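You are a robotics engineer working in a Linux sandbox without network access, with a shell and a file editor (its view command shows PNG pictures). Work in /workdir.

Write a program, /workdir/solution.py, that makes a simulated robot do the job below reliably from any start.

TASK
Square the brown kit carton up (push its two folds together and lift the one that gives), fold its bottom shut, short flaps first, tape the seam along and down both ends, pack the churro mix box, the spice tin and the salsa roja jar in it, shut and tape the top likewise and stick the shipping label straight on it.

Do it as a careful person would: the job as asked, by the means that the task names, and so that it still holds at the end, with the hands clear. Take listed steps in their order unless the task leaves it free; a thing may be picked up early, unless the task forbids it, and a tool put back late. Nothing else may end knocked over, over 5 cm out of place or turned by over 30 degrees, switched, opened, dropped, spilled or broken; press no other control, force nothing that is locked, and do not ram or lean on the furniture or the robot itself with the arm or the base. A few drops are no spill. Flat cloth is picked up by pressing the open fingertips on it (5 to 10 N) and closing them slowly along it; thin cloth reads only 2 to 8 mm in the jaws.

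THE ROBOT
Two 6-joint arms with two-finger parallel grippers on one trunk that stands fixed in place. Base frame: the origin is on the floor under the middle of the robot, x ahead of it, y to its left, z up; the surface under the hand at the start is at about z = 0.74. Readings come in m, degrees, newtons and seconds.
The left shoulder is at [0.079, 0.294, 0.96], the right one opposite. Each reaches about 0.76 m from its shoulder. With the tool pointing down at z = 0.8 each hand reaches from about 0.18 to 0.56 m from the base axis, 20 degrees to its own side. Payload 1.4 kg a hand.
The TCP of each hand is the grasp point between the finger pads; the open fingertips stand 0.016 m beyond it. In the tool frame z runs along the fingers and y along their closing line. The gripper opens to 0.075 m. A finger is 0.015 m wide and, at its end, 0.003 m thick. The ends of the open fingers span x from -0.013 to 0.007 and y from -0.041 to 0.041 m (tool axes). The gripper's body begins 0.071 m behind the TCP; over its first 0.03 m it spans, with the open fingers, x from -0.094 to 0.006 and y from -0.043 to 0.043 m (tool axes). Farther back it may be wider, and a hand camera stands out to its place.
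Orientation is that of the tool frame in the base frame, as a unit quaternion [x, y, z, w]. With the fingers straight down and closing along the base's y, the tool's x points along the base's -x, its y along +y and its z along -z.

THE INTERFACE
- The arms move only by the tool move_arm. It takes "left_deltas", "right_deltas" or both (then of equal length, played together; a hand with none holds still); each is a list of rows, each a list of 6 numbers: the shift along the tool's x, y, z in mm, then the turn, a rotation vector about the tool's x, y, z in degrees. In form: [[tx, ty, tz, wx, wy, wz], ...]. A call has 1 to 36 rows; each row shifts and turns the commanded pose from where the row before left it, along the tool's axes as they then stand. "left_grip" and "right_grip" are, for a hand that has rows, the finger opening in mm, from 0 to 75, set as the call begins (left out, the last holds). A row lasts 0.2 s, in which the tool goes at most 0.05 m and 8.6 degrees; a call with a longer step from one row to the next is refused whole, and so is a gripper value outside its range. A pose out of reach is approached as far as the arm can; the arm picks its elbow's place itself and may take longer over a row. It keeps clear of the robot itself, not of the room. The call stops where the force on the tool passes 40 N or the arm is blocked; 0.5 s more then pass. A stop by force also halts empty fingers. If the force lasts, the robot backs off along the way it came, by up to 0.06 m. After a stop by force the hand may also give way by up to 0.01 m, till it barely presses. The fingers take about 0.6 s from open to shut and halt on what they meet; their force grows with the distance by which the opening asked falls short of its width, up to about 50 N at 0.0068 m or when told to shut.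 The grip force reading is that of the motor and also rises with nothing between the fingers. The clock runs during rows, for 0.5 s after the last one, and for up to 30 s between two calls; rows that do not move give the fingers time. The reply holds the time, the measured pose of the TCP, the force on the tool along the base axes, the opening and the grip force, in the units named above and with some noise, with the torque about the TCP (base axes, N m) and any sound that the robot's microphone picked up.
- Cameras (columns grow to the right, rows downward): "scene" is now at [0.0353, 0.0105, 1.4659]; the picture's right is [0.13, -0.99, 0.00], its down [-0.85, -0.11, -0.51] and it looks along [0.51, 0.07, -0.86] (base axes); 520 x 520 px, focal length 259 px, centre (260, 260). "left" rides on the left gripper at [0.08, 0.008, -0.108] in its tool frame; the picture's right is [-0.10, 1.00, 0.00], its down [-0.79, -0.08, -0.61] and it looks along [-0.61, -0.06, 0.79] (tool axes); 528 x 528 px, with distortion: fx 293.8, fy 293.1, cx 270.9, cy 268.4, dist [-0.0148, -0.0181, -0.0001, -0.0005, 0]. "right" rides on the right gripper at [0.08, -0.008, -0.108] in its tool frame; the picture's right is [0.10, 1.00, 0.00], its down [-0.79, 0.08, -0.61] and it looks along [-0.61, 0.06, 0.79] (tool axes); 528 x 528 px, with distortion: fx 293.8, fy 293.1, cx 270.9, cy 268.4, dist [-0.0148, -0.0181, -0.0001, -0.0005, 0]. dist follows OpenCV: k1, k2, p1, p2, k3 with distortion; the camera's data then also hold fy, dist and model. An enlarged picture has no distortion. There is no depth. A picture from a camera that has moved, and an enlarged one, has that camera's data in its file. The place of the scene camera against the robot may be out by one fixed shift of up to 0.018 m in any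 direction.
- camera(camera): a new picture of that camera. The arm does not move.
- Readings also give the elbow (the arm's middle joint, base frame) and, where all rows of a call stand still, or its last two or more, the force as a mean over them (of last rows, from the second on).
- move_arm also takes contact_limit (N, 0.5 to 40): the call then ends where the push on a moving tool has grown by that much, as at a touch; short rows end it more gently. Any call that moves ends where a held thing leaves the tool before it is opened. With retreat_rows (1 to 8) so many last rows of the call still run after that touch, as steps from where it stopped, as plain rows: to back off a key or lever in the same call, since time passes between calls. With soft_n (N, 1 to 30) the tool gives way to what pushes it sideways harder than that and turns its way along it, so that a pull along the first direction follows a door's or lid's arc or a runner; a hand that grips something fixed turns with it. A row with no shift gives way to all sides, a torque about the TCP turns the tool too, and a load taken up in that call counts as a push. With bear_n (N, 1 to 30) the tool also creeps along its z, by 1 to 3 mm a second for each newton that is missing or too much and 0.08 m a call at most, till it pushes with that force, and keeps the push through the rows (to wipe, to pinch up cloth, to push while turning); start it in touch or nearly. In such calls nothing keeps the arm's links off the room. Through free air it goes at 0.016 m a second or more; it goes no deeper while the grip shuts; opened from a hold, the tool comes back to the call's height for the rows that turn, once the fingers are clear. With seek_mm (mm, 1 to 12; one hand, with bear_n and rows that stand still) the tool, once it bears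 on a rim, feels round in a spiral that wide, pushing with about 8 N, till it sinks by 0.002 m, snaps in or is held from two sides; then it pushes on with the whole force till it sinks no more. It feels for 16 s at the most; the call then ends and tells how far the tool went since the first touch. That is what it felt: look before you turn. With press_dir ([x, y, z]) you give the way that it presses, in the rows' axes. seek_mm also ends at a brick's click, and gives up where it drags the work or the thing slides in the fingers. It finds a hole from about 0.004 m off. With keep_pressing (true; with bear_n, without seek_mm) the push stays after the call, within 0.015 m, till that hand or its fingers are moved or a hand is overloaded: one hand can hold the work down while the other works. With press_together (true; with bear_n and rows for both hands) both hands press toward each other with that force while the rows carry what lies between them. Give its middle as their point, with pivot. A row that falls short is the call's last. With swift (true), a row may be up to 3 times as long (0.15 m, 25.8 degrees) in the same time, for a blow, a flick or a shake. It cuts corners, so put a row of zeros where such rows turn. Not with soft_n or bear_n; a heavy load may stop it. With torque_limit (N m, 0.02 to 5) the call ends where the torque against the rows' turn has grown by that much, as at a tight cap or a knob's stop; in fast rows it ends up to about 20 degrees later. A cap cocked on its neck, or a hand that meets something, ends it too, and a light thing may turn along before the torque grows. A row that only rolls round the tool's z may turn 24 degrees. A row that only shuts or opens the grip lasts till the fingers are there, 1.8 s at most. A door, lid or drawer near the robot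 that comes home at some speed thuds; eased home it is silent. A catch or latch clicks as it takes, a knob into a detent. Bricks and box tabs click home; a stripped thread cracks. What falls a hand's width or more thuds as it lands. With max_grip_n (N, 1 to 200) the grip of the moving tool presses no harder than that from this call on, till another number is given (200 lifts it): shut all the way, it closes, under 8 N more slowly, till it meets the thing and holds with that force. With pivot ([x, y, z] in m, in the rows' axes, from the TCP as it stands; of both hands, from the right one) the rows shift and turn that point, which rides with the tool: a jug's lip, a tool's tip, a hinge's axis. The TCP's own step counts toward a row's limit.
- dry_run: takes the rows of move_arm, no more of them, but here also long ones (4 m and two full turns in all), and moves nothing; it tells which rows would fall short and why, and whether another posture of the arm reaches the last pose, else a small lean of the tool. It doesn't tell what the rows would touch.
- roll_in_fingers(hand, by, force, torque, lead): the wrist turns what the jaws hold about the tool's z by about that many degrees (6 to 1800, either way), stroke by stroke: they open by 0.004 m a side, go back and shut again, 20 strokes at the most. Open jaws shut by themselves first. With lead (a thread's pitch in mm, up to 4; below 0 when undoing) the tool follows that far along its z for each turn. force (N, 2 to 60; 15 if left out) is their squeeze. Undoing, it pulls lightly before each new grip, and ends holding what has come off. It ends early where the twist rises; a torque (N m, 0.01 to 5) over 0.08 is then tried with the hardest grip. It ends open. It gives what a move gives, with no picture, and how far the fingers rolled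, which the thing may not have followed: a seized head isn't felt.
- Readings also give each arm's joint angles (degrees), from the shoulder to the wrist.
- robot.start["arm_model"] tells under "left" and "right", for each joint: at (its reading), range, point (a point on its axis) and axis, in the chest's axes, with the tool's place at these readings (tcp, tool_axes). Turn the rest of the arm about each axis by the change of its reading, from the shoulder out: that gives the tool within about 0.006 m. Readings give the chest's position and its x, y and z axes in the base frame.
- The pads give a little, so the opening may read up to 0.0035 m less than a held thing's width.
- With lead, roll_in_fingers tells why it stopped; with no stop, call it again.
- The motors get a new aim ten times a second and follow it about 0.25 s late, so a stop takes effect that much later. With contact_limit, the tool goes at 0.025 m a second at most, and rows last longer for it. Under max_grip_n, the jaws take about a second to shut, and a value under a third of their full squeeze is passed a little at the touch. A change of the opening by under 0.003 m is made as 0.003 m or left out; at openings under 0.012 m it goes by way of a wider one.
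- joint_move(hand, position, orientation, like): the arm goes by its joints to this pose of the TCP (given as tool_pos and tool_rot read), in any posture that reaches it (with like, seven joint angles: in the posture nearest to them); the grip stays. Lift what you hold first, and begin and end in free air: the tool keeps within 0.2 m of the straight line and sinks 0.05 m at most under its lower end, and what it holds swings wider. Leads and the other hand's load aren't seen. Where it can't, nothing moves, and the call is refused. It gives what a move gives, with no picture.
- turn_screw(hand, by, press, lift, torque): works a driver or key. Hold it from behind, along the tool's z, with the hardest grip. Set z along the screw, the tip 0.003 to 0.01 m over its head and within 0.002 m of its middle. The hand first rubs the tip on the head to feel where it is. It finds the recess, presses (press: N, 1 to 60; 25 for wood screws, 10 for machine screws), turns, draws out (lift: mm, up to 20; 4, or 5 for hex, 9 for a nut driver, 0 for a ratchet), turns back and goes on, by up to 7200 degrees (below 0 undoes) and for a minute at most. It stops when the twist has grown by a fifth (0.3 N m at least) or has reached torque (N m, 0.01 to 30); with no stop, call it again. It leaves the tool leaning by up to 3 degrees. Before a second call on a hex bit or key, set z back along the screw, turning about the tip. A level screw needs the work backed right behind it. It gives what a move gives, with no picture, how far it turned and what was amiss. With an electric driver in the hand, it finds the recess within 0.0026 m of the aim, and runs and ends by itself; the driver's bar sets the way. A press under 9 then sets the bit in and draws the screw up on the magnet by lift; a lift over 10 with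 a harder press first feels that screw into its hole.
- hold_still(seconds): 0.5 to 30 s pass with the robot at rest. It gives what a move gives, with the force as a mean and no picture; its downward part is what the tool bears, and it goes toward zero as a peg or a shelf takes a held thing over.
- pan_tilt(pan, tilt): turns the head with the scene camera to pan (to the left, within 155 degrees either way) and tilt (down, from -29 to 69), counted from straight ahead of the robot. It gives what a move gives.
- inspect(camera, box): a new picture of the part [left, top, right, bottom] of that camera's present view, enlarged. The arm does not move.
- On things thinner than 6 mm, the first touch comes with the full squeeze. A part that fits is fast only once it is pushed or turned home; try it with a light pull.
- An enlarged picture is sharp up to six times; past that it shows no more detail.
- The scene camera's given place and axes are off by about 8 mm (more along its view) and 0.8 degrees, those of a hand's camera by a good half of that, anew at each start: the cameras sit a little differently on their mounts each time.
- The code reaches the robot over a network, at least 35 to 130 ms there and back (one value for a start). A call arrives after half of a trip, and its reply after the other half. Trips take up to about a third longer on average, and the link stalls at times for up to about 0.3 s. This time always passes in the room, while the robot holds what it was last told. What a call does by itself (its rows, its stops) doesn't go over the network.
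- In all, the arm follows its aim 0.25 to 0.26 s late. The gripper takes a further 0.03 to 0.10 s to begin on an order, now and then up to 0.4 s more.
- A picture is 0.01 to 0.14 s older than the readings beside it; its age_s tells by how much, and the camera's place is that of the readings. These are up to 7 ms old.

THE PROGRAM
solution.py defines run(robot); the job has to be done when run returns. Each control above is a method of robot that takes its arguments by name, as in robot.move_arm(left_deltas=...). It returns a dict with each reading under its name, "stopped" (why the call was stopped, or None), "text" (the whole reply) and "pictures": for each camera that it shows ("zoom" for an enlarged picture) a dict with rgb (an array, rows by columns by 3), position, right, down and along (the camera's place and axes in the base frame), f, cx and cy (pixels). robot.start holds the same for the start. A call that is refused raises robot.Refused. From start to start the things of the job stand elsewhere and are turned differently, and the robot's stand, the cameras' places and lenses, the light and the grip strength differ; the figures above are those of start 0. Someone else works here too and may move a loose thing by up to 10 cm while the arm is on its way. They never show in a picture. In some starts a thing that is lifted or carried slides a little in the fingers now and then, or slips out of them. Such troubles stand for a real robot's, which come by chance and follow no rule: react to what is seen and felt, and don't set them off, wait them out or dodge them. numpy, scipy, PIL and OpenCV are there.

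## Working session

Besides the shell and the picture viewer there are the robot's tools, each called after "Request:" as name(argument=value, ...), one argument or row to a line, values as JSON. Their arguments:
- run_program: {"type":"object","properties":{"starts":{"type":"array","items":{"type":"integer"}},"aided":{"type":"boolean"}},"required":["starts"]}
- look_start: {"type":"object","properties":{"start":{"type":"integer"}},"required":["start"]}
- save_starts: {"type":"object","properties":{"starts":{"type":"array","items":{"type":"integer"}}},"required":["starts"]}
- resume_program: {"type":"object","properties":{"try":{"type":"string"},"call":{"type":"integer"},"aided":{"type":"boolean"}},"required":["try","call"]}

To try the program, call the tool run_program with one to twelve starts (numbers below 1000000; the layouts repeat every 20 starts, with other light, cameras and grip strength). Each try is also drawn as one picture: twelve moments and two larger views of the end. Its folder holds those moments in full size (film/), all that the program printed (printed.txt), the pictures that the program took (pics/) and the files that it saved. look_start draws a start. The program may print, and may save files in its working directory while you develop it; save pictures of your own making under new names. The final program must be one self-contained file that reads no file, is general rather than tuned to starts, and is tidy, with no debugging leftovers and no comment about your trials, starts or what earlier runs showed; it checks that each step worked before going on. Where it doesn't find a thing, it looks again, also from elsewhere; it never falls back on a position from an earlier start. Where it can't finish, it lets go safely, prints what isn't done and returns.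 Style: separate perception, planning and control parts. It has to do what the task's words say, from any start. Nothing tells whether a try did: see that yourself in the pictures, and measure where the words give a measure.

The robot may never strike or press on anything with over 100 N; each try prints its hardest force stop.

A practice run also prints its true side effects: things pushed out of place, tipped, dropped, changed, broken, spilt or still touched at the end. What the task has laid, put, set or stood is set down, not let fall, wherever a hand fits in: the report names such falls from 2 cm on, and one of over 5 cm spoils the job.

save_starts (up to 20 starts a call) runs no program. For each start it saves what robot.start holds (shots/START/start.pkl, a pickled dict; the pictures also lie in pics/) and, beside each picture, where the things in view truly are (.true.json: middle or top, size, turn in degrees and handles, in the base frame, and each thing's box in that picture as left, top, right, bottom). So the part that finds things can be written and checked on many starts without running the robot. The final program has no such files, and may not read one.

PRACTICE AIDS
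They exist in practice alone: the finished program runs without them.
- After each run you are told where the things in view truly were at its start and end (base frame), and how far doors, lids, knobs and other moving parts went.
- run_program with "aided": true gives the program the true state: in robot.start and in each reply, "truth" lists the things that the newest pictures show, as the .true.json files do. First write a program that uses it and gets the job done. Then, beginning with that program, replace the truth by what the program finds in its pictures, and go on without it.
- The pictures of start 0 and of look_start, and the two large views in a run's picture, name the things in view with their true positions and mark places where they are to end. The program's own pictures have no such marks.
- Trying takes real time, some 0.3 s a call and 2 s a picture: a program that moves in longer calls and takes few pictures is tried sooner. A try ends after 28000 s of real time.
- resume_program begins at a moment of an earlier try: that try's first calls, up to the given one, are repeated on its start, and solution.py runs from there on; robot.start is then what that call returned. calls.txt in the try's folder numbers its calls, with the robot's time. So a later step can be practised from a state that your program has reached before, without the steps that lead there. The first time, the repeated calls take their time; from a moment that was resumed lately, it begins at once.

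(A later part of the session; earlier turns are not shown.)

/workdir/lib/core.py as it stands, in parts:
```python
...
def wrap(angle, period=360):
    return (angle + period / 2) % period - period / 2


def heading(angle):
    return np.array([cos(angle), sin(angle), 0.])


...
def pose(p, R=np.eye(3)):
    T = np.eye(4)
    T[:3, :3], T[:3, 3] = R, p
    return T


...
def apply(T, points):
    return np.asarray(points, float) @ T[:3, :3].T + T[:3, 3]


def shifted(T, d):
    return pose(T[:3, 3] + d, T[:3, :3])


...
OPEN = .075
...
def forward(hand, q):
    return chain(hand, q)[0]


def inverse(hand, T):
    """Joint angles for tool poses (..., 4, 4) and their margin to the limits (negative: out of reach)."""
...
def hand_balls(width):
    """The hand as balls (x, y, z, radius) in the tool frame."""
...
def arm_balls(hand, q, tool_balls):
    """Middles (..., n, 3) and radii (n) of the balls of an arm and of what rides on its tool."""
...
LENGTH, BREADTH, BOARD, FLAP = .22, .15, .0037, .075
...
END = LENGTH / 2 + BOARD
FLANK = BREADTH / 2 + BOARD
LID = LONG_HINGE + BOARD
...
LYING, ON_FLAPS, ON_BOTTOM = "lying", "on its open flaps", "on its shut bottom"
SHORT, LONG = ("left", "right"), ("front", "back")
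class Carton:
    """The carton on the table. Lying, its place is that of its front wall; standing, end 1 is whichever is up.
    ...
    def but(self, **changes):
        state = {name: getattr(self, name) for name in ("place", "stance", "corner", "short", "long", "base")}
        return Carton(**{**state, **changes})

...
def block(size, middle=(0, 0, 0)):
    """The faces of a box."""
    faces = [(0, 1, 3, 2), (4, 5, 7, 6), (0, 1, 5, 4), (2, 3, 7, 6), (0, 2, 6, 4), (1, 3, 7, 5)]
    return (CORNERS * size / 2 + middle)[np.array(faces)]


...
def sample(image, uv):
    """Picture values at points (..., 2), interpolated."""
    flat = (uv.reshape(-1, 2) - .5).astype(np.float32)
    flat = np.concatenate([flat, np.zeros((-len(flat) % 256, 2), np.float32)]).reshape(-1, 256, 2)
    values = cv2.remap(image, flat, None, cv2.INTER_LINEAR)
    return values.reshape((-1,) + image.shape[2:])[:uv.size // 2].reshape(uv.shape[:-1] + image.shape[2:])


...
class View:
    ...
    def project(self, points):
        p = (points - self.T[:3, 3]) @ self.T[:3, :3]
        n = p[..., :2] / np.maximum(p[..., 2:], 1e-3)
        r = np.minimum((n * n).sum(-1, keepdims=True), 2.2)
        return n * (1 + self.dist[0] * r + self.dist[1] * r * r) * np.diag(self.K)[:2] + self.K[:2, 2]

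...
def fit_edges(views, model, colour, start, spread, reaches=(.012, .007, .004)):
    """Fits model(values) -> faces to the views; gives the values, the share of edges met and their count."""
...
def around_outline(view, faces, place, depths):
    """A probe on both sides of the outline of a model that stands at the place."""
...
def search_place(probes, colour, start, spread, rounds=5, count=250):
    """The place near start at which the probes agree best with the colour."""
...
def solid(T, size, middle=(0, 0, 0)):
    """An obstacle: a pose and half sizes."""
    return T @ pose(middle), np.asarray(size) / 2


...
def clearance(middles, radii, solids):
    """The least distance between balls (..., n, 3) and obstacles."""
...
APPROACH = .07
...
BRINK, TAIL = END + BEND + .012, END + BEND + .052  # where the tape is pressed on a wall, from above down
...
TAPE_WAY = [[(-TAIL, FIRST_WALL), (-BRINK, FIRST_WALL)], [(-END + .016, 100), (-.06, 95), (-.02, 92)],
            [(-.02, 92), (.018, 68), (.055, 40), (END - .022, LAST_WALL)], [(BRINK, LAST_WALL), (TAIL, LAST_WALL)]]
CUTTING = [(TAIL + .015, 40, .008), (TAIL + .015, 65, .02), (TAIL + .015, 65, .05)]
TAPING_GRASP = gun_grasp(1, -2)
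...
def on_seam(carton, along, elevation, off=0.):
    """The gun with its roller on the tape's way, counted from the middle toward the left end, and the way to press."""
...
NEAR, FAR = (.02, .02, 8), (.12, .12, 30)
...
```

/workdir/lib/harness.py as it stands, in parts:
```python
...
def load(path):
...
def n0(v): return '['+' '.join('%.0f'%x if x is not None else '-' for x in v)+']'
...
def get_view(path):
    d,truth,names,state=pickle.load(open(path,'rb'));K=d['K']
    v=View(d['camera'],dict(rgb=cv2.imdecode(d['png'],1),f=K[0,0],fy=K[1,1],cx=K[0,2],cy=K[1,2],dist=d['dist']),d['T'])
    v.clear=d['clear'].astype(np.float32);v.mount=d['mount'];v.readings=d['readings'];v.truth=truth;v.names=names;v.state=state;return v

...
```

View /workdir/m.png

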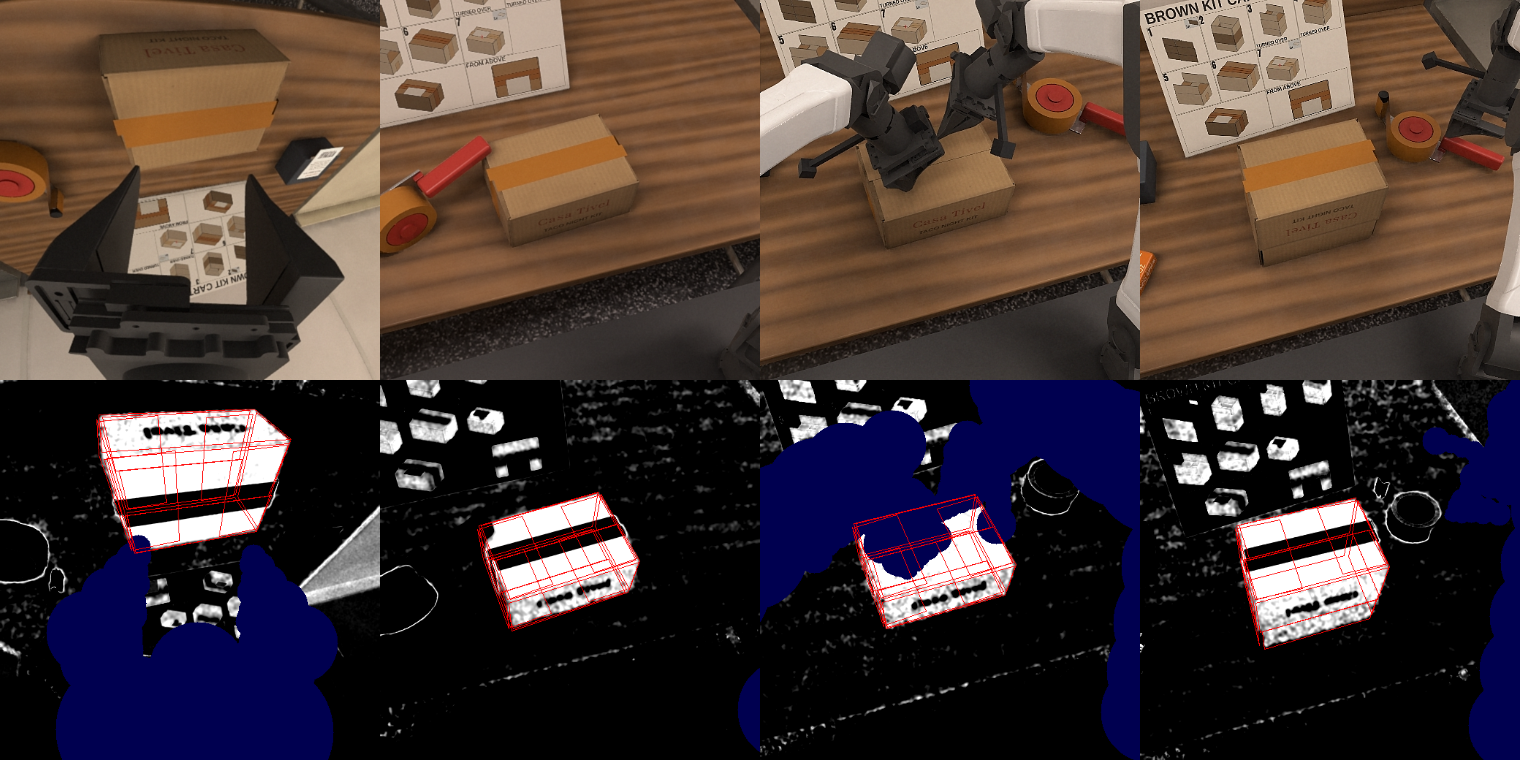

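```bash
cd /workdir; sed -n 62,78p src/20_things.py; cat > /tmp/c1.py <<'E'
import sys;sys.path.insert(0,'/workdir/lib')
from harness import *
import core
def fitc(views,guess,blk):
    def faces(c):
        if not blk: return c.faces()
        low=LID+(c.base<45)*(FLAP-BOARD)
        return apply(c.T,block(np.array([2*END,LID+low,2*FLANK]),[0,(LID-low)/2,0]))
    values=guess.place.copy()
    probes=[around_outline(v,faces(guess),values,(.004,.01,.02)) for v in views]
    values,cov=search_place(probes,'card',values,NEAR,4,300)
    values,share,count=fit_edges(views,lambda v:faces(guess.but(place=v)),'card',values,(.01,.01,4),(.009,.006,.004))
    return values,share,count,cov
R=[]
for p in sorted(glob.glob('runs/055_start*/view_*.pkl')):
    d,truth,names,state=pickle.load(open(p,'rb'))
    if not state or state[0] is None or 'sight_carton' not in names: continue
    c=state[0]
    if c.stance==LYING or c.long.min()<80: continue
    end='top' if c.stance==ON_BOTTOM else 'bottom';fl=[truth.get(f'brown kit carton {w} {end} flap',{}).get('now',0) for w in LONG]
    if min(fl)<86: continue
    v=get_view(p);t=truth['brown kit carton'];yaw=c.place[2]+wrap(t['yaw']-c.place[2],180);q=np.array(t['centre'][:2]);n=heading(yaw+90)[:2];q=q+.077*n*np.sign((c.place[:2]-q)@n);tp=np.r_[q,yaw]
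    out=[]
    for blk in(0,1):
        val,sh,cnt,cov=fitc([v],c,blk);out+=[*((val-tp)*[1e3,1e3,1]),sh*100,cnt,cov*100]
    pts=apply(c.but(place=val).lid,[(x,y,BOARD) for x in np.linspace(-.1,.1,21) for y in(-.01,.01)]);side=apply(c.but(place=val).lid,[(x,y,BOARD) for x in np.linspace(-.1,.1,21) for y in(-.05,.05)])
    cl=sample(v.clear,v.project(pts))>.5;cs=sample(v.clear,v.project(side))>.5
    b=sample(v.blue,v.project(pts))[cl];bs=sample(v.blue,v.project(side))[cs]
    held='measure_for_taping' in names or 'measure_for_taping' in str(names)
    R.append(out+[held,d['camera']=='scene'])
    if not held and cl.sum()>10: print(p[14:22],p[-7:-4],d['camera'][0],end[0],n0(out[:6]),n0(out[6:]),'tape blue',np.percentile(b,[10,50,90]).round(2),'card',np.median(bs).round(2))
R=np.array(R)
for h in(0,1):
  for sc in(0,1):
    r=R[(R[:,12]==h)&(R[:,13]==sc)]
    if len(r): print(h,sc,len(r),'mean',n0(r[:,:12].mean(0)),'sd',r[:,:12].std(0).round(1))
E
python /tmp/c1.py | awk 'NR%2==0 || /mean/'
```

```text
        state = {name: getattr(self, name) for name in ("place", "stance", "corner", "short", "long", "base")}
        return Carton(**{**state, **changes})

    def faces(self):
        folds = {(1, wall): angle for wall, angle in zip(SHORT + LONG, (*self.short, *self.long))}
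        folds.update({(-1, wall): self.base for wall in WALLS})
        return apply(self.T, carton_panels(self.corner, folds))

    def off(self, place):
        """How far it is from a place; a degree counts as two millimetres."""
        return np.linalg.norm((self.place - place) * [1, 1, .002])


def block(size, middle=(0, 0, 0)):
    """The faces of a box."""
    faces = [(0, 1, 3, 2), (4, 5, 7, 6), (0, 1, 5, 4), (2, 3, 7, 6), (0, 2, 6, 4), (1, 3, 7, 5)]
    return (CORNERS * size / 2 + middle)[np.array(faces)]
0/view_2 211 s b [5 -2 -0 55 71 81] [3 1 -1 41 44 79] tape blue [-0.91 -0.9  -0.87] card -0.41
14/view_ 367 s b [-7 1 -0 53 77 75] [-8 5 0 37 50 73] tape blue [-0.91 -0.89 -0.87] card -0.41
14/view_ 660 s t [-7 1 2 46 64 72] [-2 -2 3 32 40 72] tape blue [-1.1  -0.83 -0.11] card -0.41
14/view_ 686 s t [-6 3 2 35 39 69] [-6 7 3 27 28 69] tape blue [-1.14 -0.79 -0.21] card -0.41
14/view_ 702 s t [-6 1 2 37 52 69] [-5 -3 3 33 41 70] tape blue [-1.11 -0.07 -0.04] card -0.41
14/view_ 709 l t [-8 0 -0 33 48 69] [-9 -1 0 46 62 69] tape blue [-1.22 -0.86 -0.1 ] card -0.46
14/view_ 712 s t [-6 1 2 36 50 68] [-4 -3 3 36 45 69] tape blue [-1.12 -0.08 -0.04] card -0.42
14/view_ 717 l t [-8 -0 0 33 48 70] [-9 -0 0 36 49 71] tape blue [-1.27 -0.85 -0.1 ] card -0.47
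14/view_ 723 s t [-6 0 2 36 50 69] [-4 -3 4 35 44 69] tape blue [-1.11 -0.08 -0.04] card -0.41
14/view_ 728 l t [-7 1 0 39 56 70] [-7 0 1 44 60 70] tape blue [-1.25 -0.85 -0.1 ] card -0.47
14/view_ 732 s t [-7 1 2 37 52 69] [-4 -3 3 36 45 69] tape blue [-1.13 -0.07 -0.04] card -0.41
14/view_ 737 l t [-7 1 0 34 50 70] [-8 0 0 43 59 70] tape blue [-1.22 -0.86 -0.1 ] card -0.46
14/view_ 741 s t [-6 1 2 38 53 69] [-1 -3 2 34 42 69] tape blue [-1.1  -0.07 -0.04] card -0.41
14/view_ 746 l t [-8 0 -0 32 46 70] [-9 -0 0 46 62 70] tape blue [-1.29 -0.86 -0.1 ] card -0.47
15/view_ 212 s b [-12 1 1 52 69 80] [-13 -1 0 45 48 76] tape blue [-0.89 -0.87 -0.86] card -0.38
15/view_ 438 s t [-14 3 1 36 45 78] [-13 -2 0 45 45 74] tape blue [-0.89 -0.88 -0.87] card -0.38
17/view_ 191 s b [-5 -8 -1 53 72 84] [-6 -11 -1 37 41 80] tape blue [-0.91 -0.9  -0.89] card -0.39
17/view_ 354 r t [-3 -6 0 47 43 84] [-4 -8 0 58 48 81] tape blue [-0.42 -0.41 -0.4 ] card -0.41
17/view_ 409 s t [-6 -5 -1 36 46 83] [-7 -4 -1 41 41 80] tape blue [-0.91 -0.9  -0.89] card -0.39
17/view_ 442 r t [-4 -2 -0 49 48 81] [-4 -7 -1 61 51 79] tape blue [-0.86 -0.77 -0.62] card -0.41
17/view_ 492 s t [-6 -4 -3 40 49 81] [-7 -4 -1 44 44 80] tape blue [-0.91 -0.9  -0.89] card -0.39
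17/view_ 568 s t [-6 -5 -1 39 49 82] [-7 -4 -1 44 44 81] tape blue [-0.91 -0.89 -0.88] card -0.39
17/view_ 646 s t [-6 -6 -0 33 42 83] [-7 -4 -0 39 39 81] tape blue [-0.91 -0.89 -0.88] card -0.39
19/view_ 207 s b [-2 -4 0 60 75 77] [-4 -1 0 43 46 78] tape blue [-0.85 -0.83 -0.8 ] card -0.35
2/view_2 217 s b [-8 -3 0 60 75 81] [-10 0 0 44 47 78] tape blue [-0.95 -0.93 -0.9 ] card -0.42
3/view_2 217 s b [-8 -10 -0 50 66 79] [-9 -12 -0 45 49 79] tape blue [-0.91 -0.9  -0.88] card -0.4
3/view_2 281 s b [-8 -10 -0 51 66 79] [-10 -11 -0 45 50 79] tape blue [-0.91 -0.89 -0.88] card -0.4
4/view_2 279 s b [-1 2 1 47 65 80] [-2 1 1 45 49 77] tape blue [-0.88 -0.87 -0.85] card -0.39
4/view_3 304 s b [29 6 1 44 60 81] [28 3 2 29 32 80] tape blue [-0.4  -0.39 -0.38] card -0.4
0 0 18 mean [-8 -2 0 38 42 75 -7 -4 0 52 52 74] sd [ 2.6  3.   0.6 10.8 10.7  6.6  2.3  4.6  0.5  7.8  5.5  5.5]
0 1 41 mean [-5 -2 0 44 60 77 -5 -3 1 39 44 75] sd [ 6.4  4.2  1.3  8.5 12.2  5.3  6.4  4.5  1.6  5.   5.1  4.4]
1 0 23 mean [-8 -4 -0 51 49 81 -7 -1 -1 58 51 79] sd [ 4.5  3.4  1.   9.1  8.9  1.5  3.6  4.2  1.2 10.   8.1  1.5]
1 1 30 mean [-6 -2 -0 49 47 79 -8 0 0 53 46 79] sd [ 3.4  4.   1.1  8.9 10.7  2.8  3.4  5.1  1.8  6.   9.1  2.4]
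```

```bash
cd /workdir; sed -n '/DONE 5/,$p' runs/055_start0/log.txt | cut -c1-150 | head -12; ./tt 055 0 262 282 | cut -c1-100; sed -n '/DONE 3/,$p' runs/055_start3/log.txt | cut -c1-150 | head -10;  ./tt 055 3 172 190 | cut -c1-100; cat src/52_handling.py | sed -n 20,128p
```

```text
[261 485s] DONE 5 packing the churro mix box
[264 489s]  confirm spice True [299 430 -150] [9 0 -1]
[272 494s]  confirm spice found [300 429 -150] [10 -1 -1]
[274 497s]  confirm spice True [299 430 -150] [9 -0 -1]
[282 502s]  confirm spice found [300 430 -150] [10 -0 -1]
[284 504s]  confirm spice True [298 429 -150] [8 -1 -1]
[292 510s]  confirm spice found [300 430 -150] [10 -0 -1]
[294 512s]  confirm spice True [299 430 -150] [9 -0 -1]
[302 518s]  confirm spice found [300 429 -150] [10 -1 -1]
[302 518s] FAIL _run_code/whole/pack/pick_for_packing the spice tin could not be picked up
[304 520s]  see whole/recover 0.75 on its sh [407 -32 -89] c88 [0 0 0 0] err [9 -2 -0] c88 [1 -0 -1 -2]
[306 522s]  confirm spice True [297 428 -150] [7 -2 -1]
262 take/travel/grip L lag[-1 -1 -4] F[1 -1 -0] w75 | [475 -29 792] -89 90 c88 [1 -0 -1 -2]  
263 pick_for_packing/take/travel L lag[-3 -1 2] F[-1 5 -0] w75 | [475 -29 792] -89 90 c88 [1 -0 -1 -
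265 pick_for_packing/take L lag[8 -19 39] F[1 -1 1] w75 | [475 -29 792] -89 90 c88 [1 -0 -1 -2]  
266 pick_for_packing/take/grip L lag[8 -19 39] F[0 -2 1] w75 | [475 -29 792] -89 90 c88 [1 -0 -1 -2]
267 pick_for_packing/take L lag[6 -15 25] F[0 1 -1] w75 | [475 -29 792] -89 90 c88 [1 -0 -1 -2]  
268 find/rest/travel L lag[118 33 -173] F[-0 0 -0] w75 | [475 -29 792] -89 90 c88 [1 -0 -1 -2]  
273 pick_for_packing/take/travel L lag[-2 1 -0] F[-2 2 1] w75 | [475 -29 792] -89 90 c88 [1 -0 -1 -2
275 pick_for_packing/take L lag[9 -17 39] F[-0 -1 2] w75 | [475 -29 792] -89 90 c88 [1 -0 -1 -2]  
276 pick_for_packing/take/grip L lag[9 -17 39] F[0 -0 1] w75 | [475 -29 792] -89 90 c88 [1 -0 -1 -2]
277 pick_for_packing/take L lag[8 -12 25] F[-1 -0 -1] w75 | [475 -29 792] -89 90 c88 [1 -0 -1 -2]  
278 find/rest/travel L lag[121 35 -173] F[1 -0 -2] w75 | [475 -29 792] -89 90 c88 [1 -0 -1 -2]  
[171 313s] DONE 3 shutting and taping its bottom
[176 324s]  confirm churr True [384 67 -130] [-8 -8 -1]
[185 337s]  confirm churr True [327 254 -90] [-6 -6 -1]
[187 343s]  confirm spice True [260 32 -169] [-8 -6 -0]
[195 350s]  confirm spice found [259 32 -168] [-9 -6 1]
[197 354s]  confirm spice True [260 32 -169] [-8 -6 -0]
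[205 361s]  confirm spice found [260 32 -168] [-8 -6 1]
[207 366s]  confirm spice True [260 32 -169] [-8 -6 -0]
[215 373s]  confirm spice found [260 32 -168] [-8 -6 1]
[215 373s] FAIL whole/turn_over/clear/carry the spice tin could not be picked up
173 carry/rest/travel R lag[-0 1 0] F[2 2 2] w75 | [352 -164 866] -84 90 c87 [90 90 90 90]  
174 take/travel/grip L lag[-1 -0 -1] F[-1 2 0] w74 | [352 -164 866] -84 90 c87 [90 90 90 90]  
175 carry/take/travel L lag[0 -1 1] F[-2 -3 0] w74 | [352 -164 866] -84 90 c87 [90 90 90 90]  
177 carry/take L lag[0 1 2] F[0 0 1] w74 | [352 -164 866] -84 90 c87 [90 90 90 90]  
178 carry/take/grip L lag[-1 0 -1] F[1 1 -1] w51 | [352 -164 866] -84 90 c87 [90 90 90 90]  
179 carry/take L lag[-2 -2 -4] F[-1 1 -3] w51 | [352 -164 866] -84 90 c87 [90 90 90 90]  
180 carry/put/travel L lag[0 -0 -1] F[1 5 -3] w51 | [352 -164 866] -84 90 c87 [90 90 90 90]  
181 carry/put L lag[1 2 3] F[-0 -2 3] w51 | [352 -164 866] -84 90 c87 [90 90 90 90]  
182 carry/put L lag[0 1 1] F[1 -4 3] w51 | [352 -164 866] -84 90 c87 [90 90 90 90]  
183 carry/put/grip L lag[0 1 1] F[0 1 2] w75 | [352 -164 866] -84 90 c87 [90 90 90 90]  
184 carry/put L lag[0 -1 -4] F[-0 3 -1] w75 | [352 -164 866] -84 90 c87 [90 90 90 90]  
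186 carry/take/travel L lag[-0 -1 -1] F[1 1 -0] w75 | [352 -164 866] -84 90 c87 [90 90 90 90]  
188 carry/take L lag[2 -5 19] F[-0 -0 0] w75 | [352 -164 866] -84 90 c87 [90 90 90 90]  
189 carry/take/grip L lag[1 -5 19] F[0 0 1] w75 | [352 -164 866] -84 90 c87 [90 90 90 90]  
190 carry/take L lag[-2 -5 15] F[1 1 -2] w75 | [352 -164 866] -84 90 c87 [90 90 90 90]  
    poses = poses[merit(hand, poses[:, None], hand_balls(OPEN), solids, .04) > .9]
    if other and len(poses):
        poses = poses[apart(arm_balls(hand, inverse(hand, poses)[0], hand_balls(OPEN)), other) > .05]
    if len(poses) < count:
        raise Failure(f"the {hand} hand finds no place to look from")
    wrists = inverse(hand, poses)[0][:, 3:] * [1, 1, .6]
    chosen = [np.linalg.norm(wrists - wrists.mean(0), axis=1).argmin()]
    while len(chosen) < count:
        chosen.append(np.linalg.norm(wrists[:, None] - wrists[chosen], axis=-1).min(1).argmax())
    return poses[sorted(chosen, key=lambda k: wrists[k, 2])]


def gun_grasp(side, lean, roll=0):
    """A grasp on the gun's handle; side 1 has the hand's camera toward the roller."""
    return pose([.04, 0, -.004], rot(X, roll) @ rot(Y, -lean) @ frame(-Z, side * X))


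def grasps(name):
    """Tool poses on a thing, in its frame, and how much each is disliked."""
    if name == GUN:
        choices = [(gun_grasp(side, lean, roll), abs(lean) / 150 + abs(roll) / 25)
                   for side in (-1, 1) for lean in range(-20, 61, 10) for roll in (0, -8, 8, -16, 16)]
    else:
        height = .023 - GOODS[name][2] / 2
        choices = [(pose(height * Z, frame(-Z, heading(yaw)) @ rot(X, roll) @ rot(Y, lean)), abs(lean) / 150 + abs(roll) / 25)
                   for yaw in range(0, 360, 20 if name == JAR else 180) for roll in ((0,) if name == JAR else (-10, 0, 10))
                   for lean in (-45, -30, -15, 0, 12, 24)]
    return np.array([grasp for grasp, _ in choices]), np.array([dislike for _, dislike in choices])


def handling(hand, poses, grips, solids):
    """The merit (poses, grips) of taking or leaving a thing at each pose with each grasp."""
    at = (poses[:, None] @ grips).reshape(-1, 4, 4)
    strokes = np.stack([at, at @ pose(-APPROACH * Z), pose(.04 * Z) @ at], 1)
    return merit(hand, strokes, hand_balls(OPEN), solids, .012).reshape(len(poses), len(grips))


def plan_transfer(name, start, goals, costs, solids, hands=HANDS):
    """The best hand, grasp and goal for carrying a thing from start to one of the goals."""
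    grips, dislikes = grasps(name)
    picks = {hand: handling(hand, start[None], grips, solids)[0] for hand in hands}
    order, best, plan = np.argsort(costs)[:500], -np.inf, None
    for first, hand in itertools.product(range(0, len(order), 25), hands):
        some = order[first:first + 25]
        usable = np.flatnonzero((picks[hand] > 0) & (picks[hand] - dislikes - costs[some[0]] > best))
        if len(usable):
            merits = np.minimum(handling(hand, goals[some], grips[usable], solids), picks[hand][usable])
            scores = np.where(merits > 0, merits - dislikes[usable] - costs[some, None], -np.inf)
            goal, grip = np.unravel_index(scores.argmax(), scores.shape)
            if scores.max() > best:
                best, plan = scores.max(), (hand, grips[usable[grip]], goals[some[goal]])
    if plan is None:
        raise Failure(f"no way to carry the {name}")
    return plan


def balls_at(name, poses):
    balls = thing_balls(name, np.eye(4))
    return balls[:, :3] @ np.swapaxes(poses[..., :3, :3], -1, -2) + poses[..., None, :3, 3], balls[:, 3]


def free_places(name, near, table, solids, swept, reach=.4):
    """Poses on the table at which a thing is clear of the obstacles and of all that will pass."""
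    front, left, right = table
    step, yaws = {GUN: (.04, range(0, 360, 15)), JAR: (.015, [0])}.get(name, (.02, range(0, 360, 30)))
    poses = np.array([resting(name, x, y, yaw) for x in np.arange(front + .04, .68, step) for y in np.arange(left - .04, right, -step)
                      if np.hypot(x - near[0], y - near[1]) < reach for yaw in yaws])
    middles, radii = balls_at(name, poses)
    keep = ((middles[..., :2] - radii[:, None] > [front + .01, right + .01]) & (middles[..., 1:2] + radii[:, None] < left - .01)).all((1, 2))
    keep[keep] = swept.distance(middles[keep], radii) > .012
    keep[keep] = clearance(middles[keep], radii, solids) > .015
    return poses[keep]


class Swept:
    """What will pass over the table: the arms on their strokes (hand, poses, opening), and the carton."""

    def __init__(self, strokes=(), cartons=()):
        self.strokes, self.cartons = list(strokes), list(cartons)

    def __add__(self, other):
        return Swept(self.strokes + other.strokes, self.cartons + other.cartons)

    @staticmethod
    def cells(points):
        return np.round((points[..., :2] - GRID[0, 0, :2]) / GRID_STEP).astype(int)

    def arms(self, wider=0.):
        return [arm_balls(hand, inverse(hand, np.array(poses))[0], hand_balls(width + wider)) for hand, poses, width in self.strokes]

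    def distance(self, middles, radii):
        """How far a thing of these balls (..., n, 3) lies from all that passes lower than its top."""
        top, free = (middles[..., 2] + radii).max(initial=TABLE) + .01, np.ones(GRID.shape[:2], np.uint8)
        for passing, sizes in self.arms(.03):
            sections = sizes ** 2 - np.maximum(passing[..., 2] - top, 0) ** 2
            for (i, j), section in zip(self.cells(passing[sections > 0]), sections[sections > 0]):
                cv2.circle(free, (int(j), int(i)), int(np.sqrt(section) / GRID_STEP + .5), 0, -1)
        for carton in self.cartons:
            cv2.fillConvexPoly(free, cv2.convexHull(self.cells(carton.faces().reshape(-1, 3))[:, ::-1].astype(np.int32)), 0)
        cells = np.clip(self.cells(middles), 0, np.array(free.shape) - 1)
        return (cv2.distanceTransform(free, cv2.DIST_L2, 5)[cells[..., 0], cells[..., 1]] * GRID_STEP - radii).min(-1)

    def room(self, name, poses):
        """The distance of a thing at each of these poses (..., 4, 4)."""
        return self.distance(*balls_at(name, poses))

    def hits(self, name, T):
        return (Swept(cartons=self.cartons).room(name, T) < .004
                or any(clearance(*balls, thing_solids(name, T)).min() < .003 for balls in self.arms()))
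```

```bash
cd /workdir; cat > /tmp/p2.py <<'E'
import sys;sys.path.insert(0,'/workdir/lib')
from harness import *
PL=[solid(pose([.0525,0,.873]),[.225,.86,.04])]
for s,n,lag in((0,264,[8,-19,39]),(3,187,[2,-5,19])):
    v=get_view(f'runs/055_start{s}/view_{n}.pkl');T=forward(LEFT,v.readings[LEFT]);G=v.state[0].ground[:3,:3]
    at=T@pose(APPROACH*Z)
    for P in (T,shifted(at,G@np.array(lag)/1e3),at):
        q=inverse(LEFT,P)[0];B,R=arm_balls(LEFT,q,hand_balls(OPEN));c=np.array([clearance(B[k:k+1],R[k:k+1],PL) for k in range(len(B))]);nh=len(hand_balls(OPEN));c[nh:nh+2]=1
        print(s,n0(q),n0(P[:3,2]*100),'clear',n0(np.sort(c)[:3]*1e3),np.argsort(c)[:3]-nh,B[c.argmin()].round(3))
for s,place in((14,(.426,-.151,-85)),(15,(.424,-.145,-84)),(17,(.426,-.149,-86)),(4,(.425,-.146,-87))):
    c=Carton(place,ON_BOTTOM);o=[]
    for st in [*TAPE_WAY[-1],(TAIL+.01,2,.008),*CUTTING]:
        g,_=on_seam(c,*st);q,m=inverse(RIGHT,shifted(g,-.008*Z)@TAPING_GRASP);B,R=arm_balls(RIGHT,q,hand_balls(.022));k=np.arange(len(B))>nh+2
        o.append(clearance(B[k],R[k],PL))
    print(s,n0(np.array(o)*1e3))
E
python /tmp/p2.py
```

```text
0 [-30 -15 155 14 89 -2] [37 20 -91] clear [-14 10 22] [-4 -1 -2] [0.142 0.349 0.898]
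0 [-30 -6 157 5 89 -2] [37 20 -91] clear [-35 -6 11] [-4 -1 -2] [0.149 0.355 0.873]
0 [-29 9 156 -10 89 -1] [37 20 -91] clear [-0 13 29] [-4 -1 -2] [0.168 0.363 0.834]
3 [56 18 117 37 105 62] [29 3 -96] clear [10 31 42] [-4 -1 -2] [0.141 0.015 0.922]
3 [54 26 119 27 105 60] [29 3 -96] clear [-27 6 26] [-4 -1 -2] [0.157 0.014 0.874]
3 [53 29 120 22 105 59] [29 3 -96] clear [-21 11 31] [-4 -1 -2] [0.162 0.017 0.855]
14 [-16 -26 -30 28 70 70]
15 [-22 -30 -36 24 68 68]
17 [-12 -23 -26 31 71 71]
4 [-9 -21 -23 33 72 72]
```

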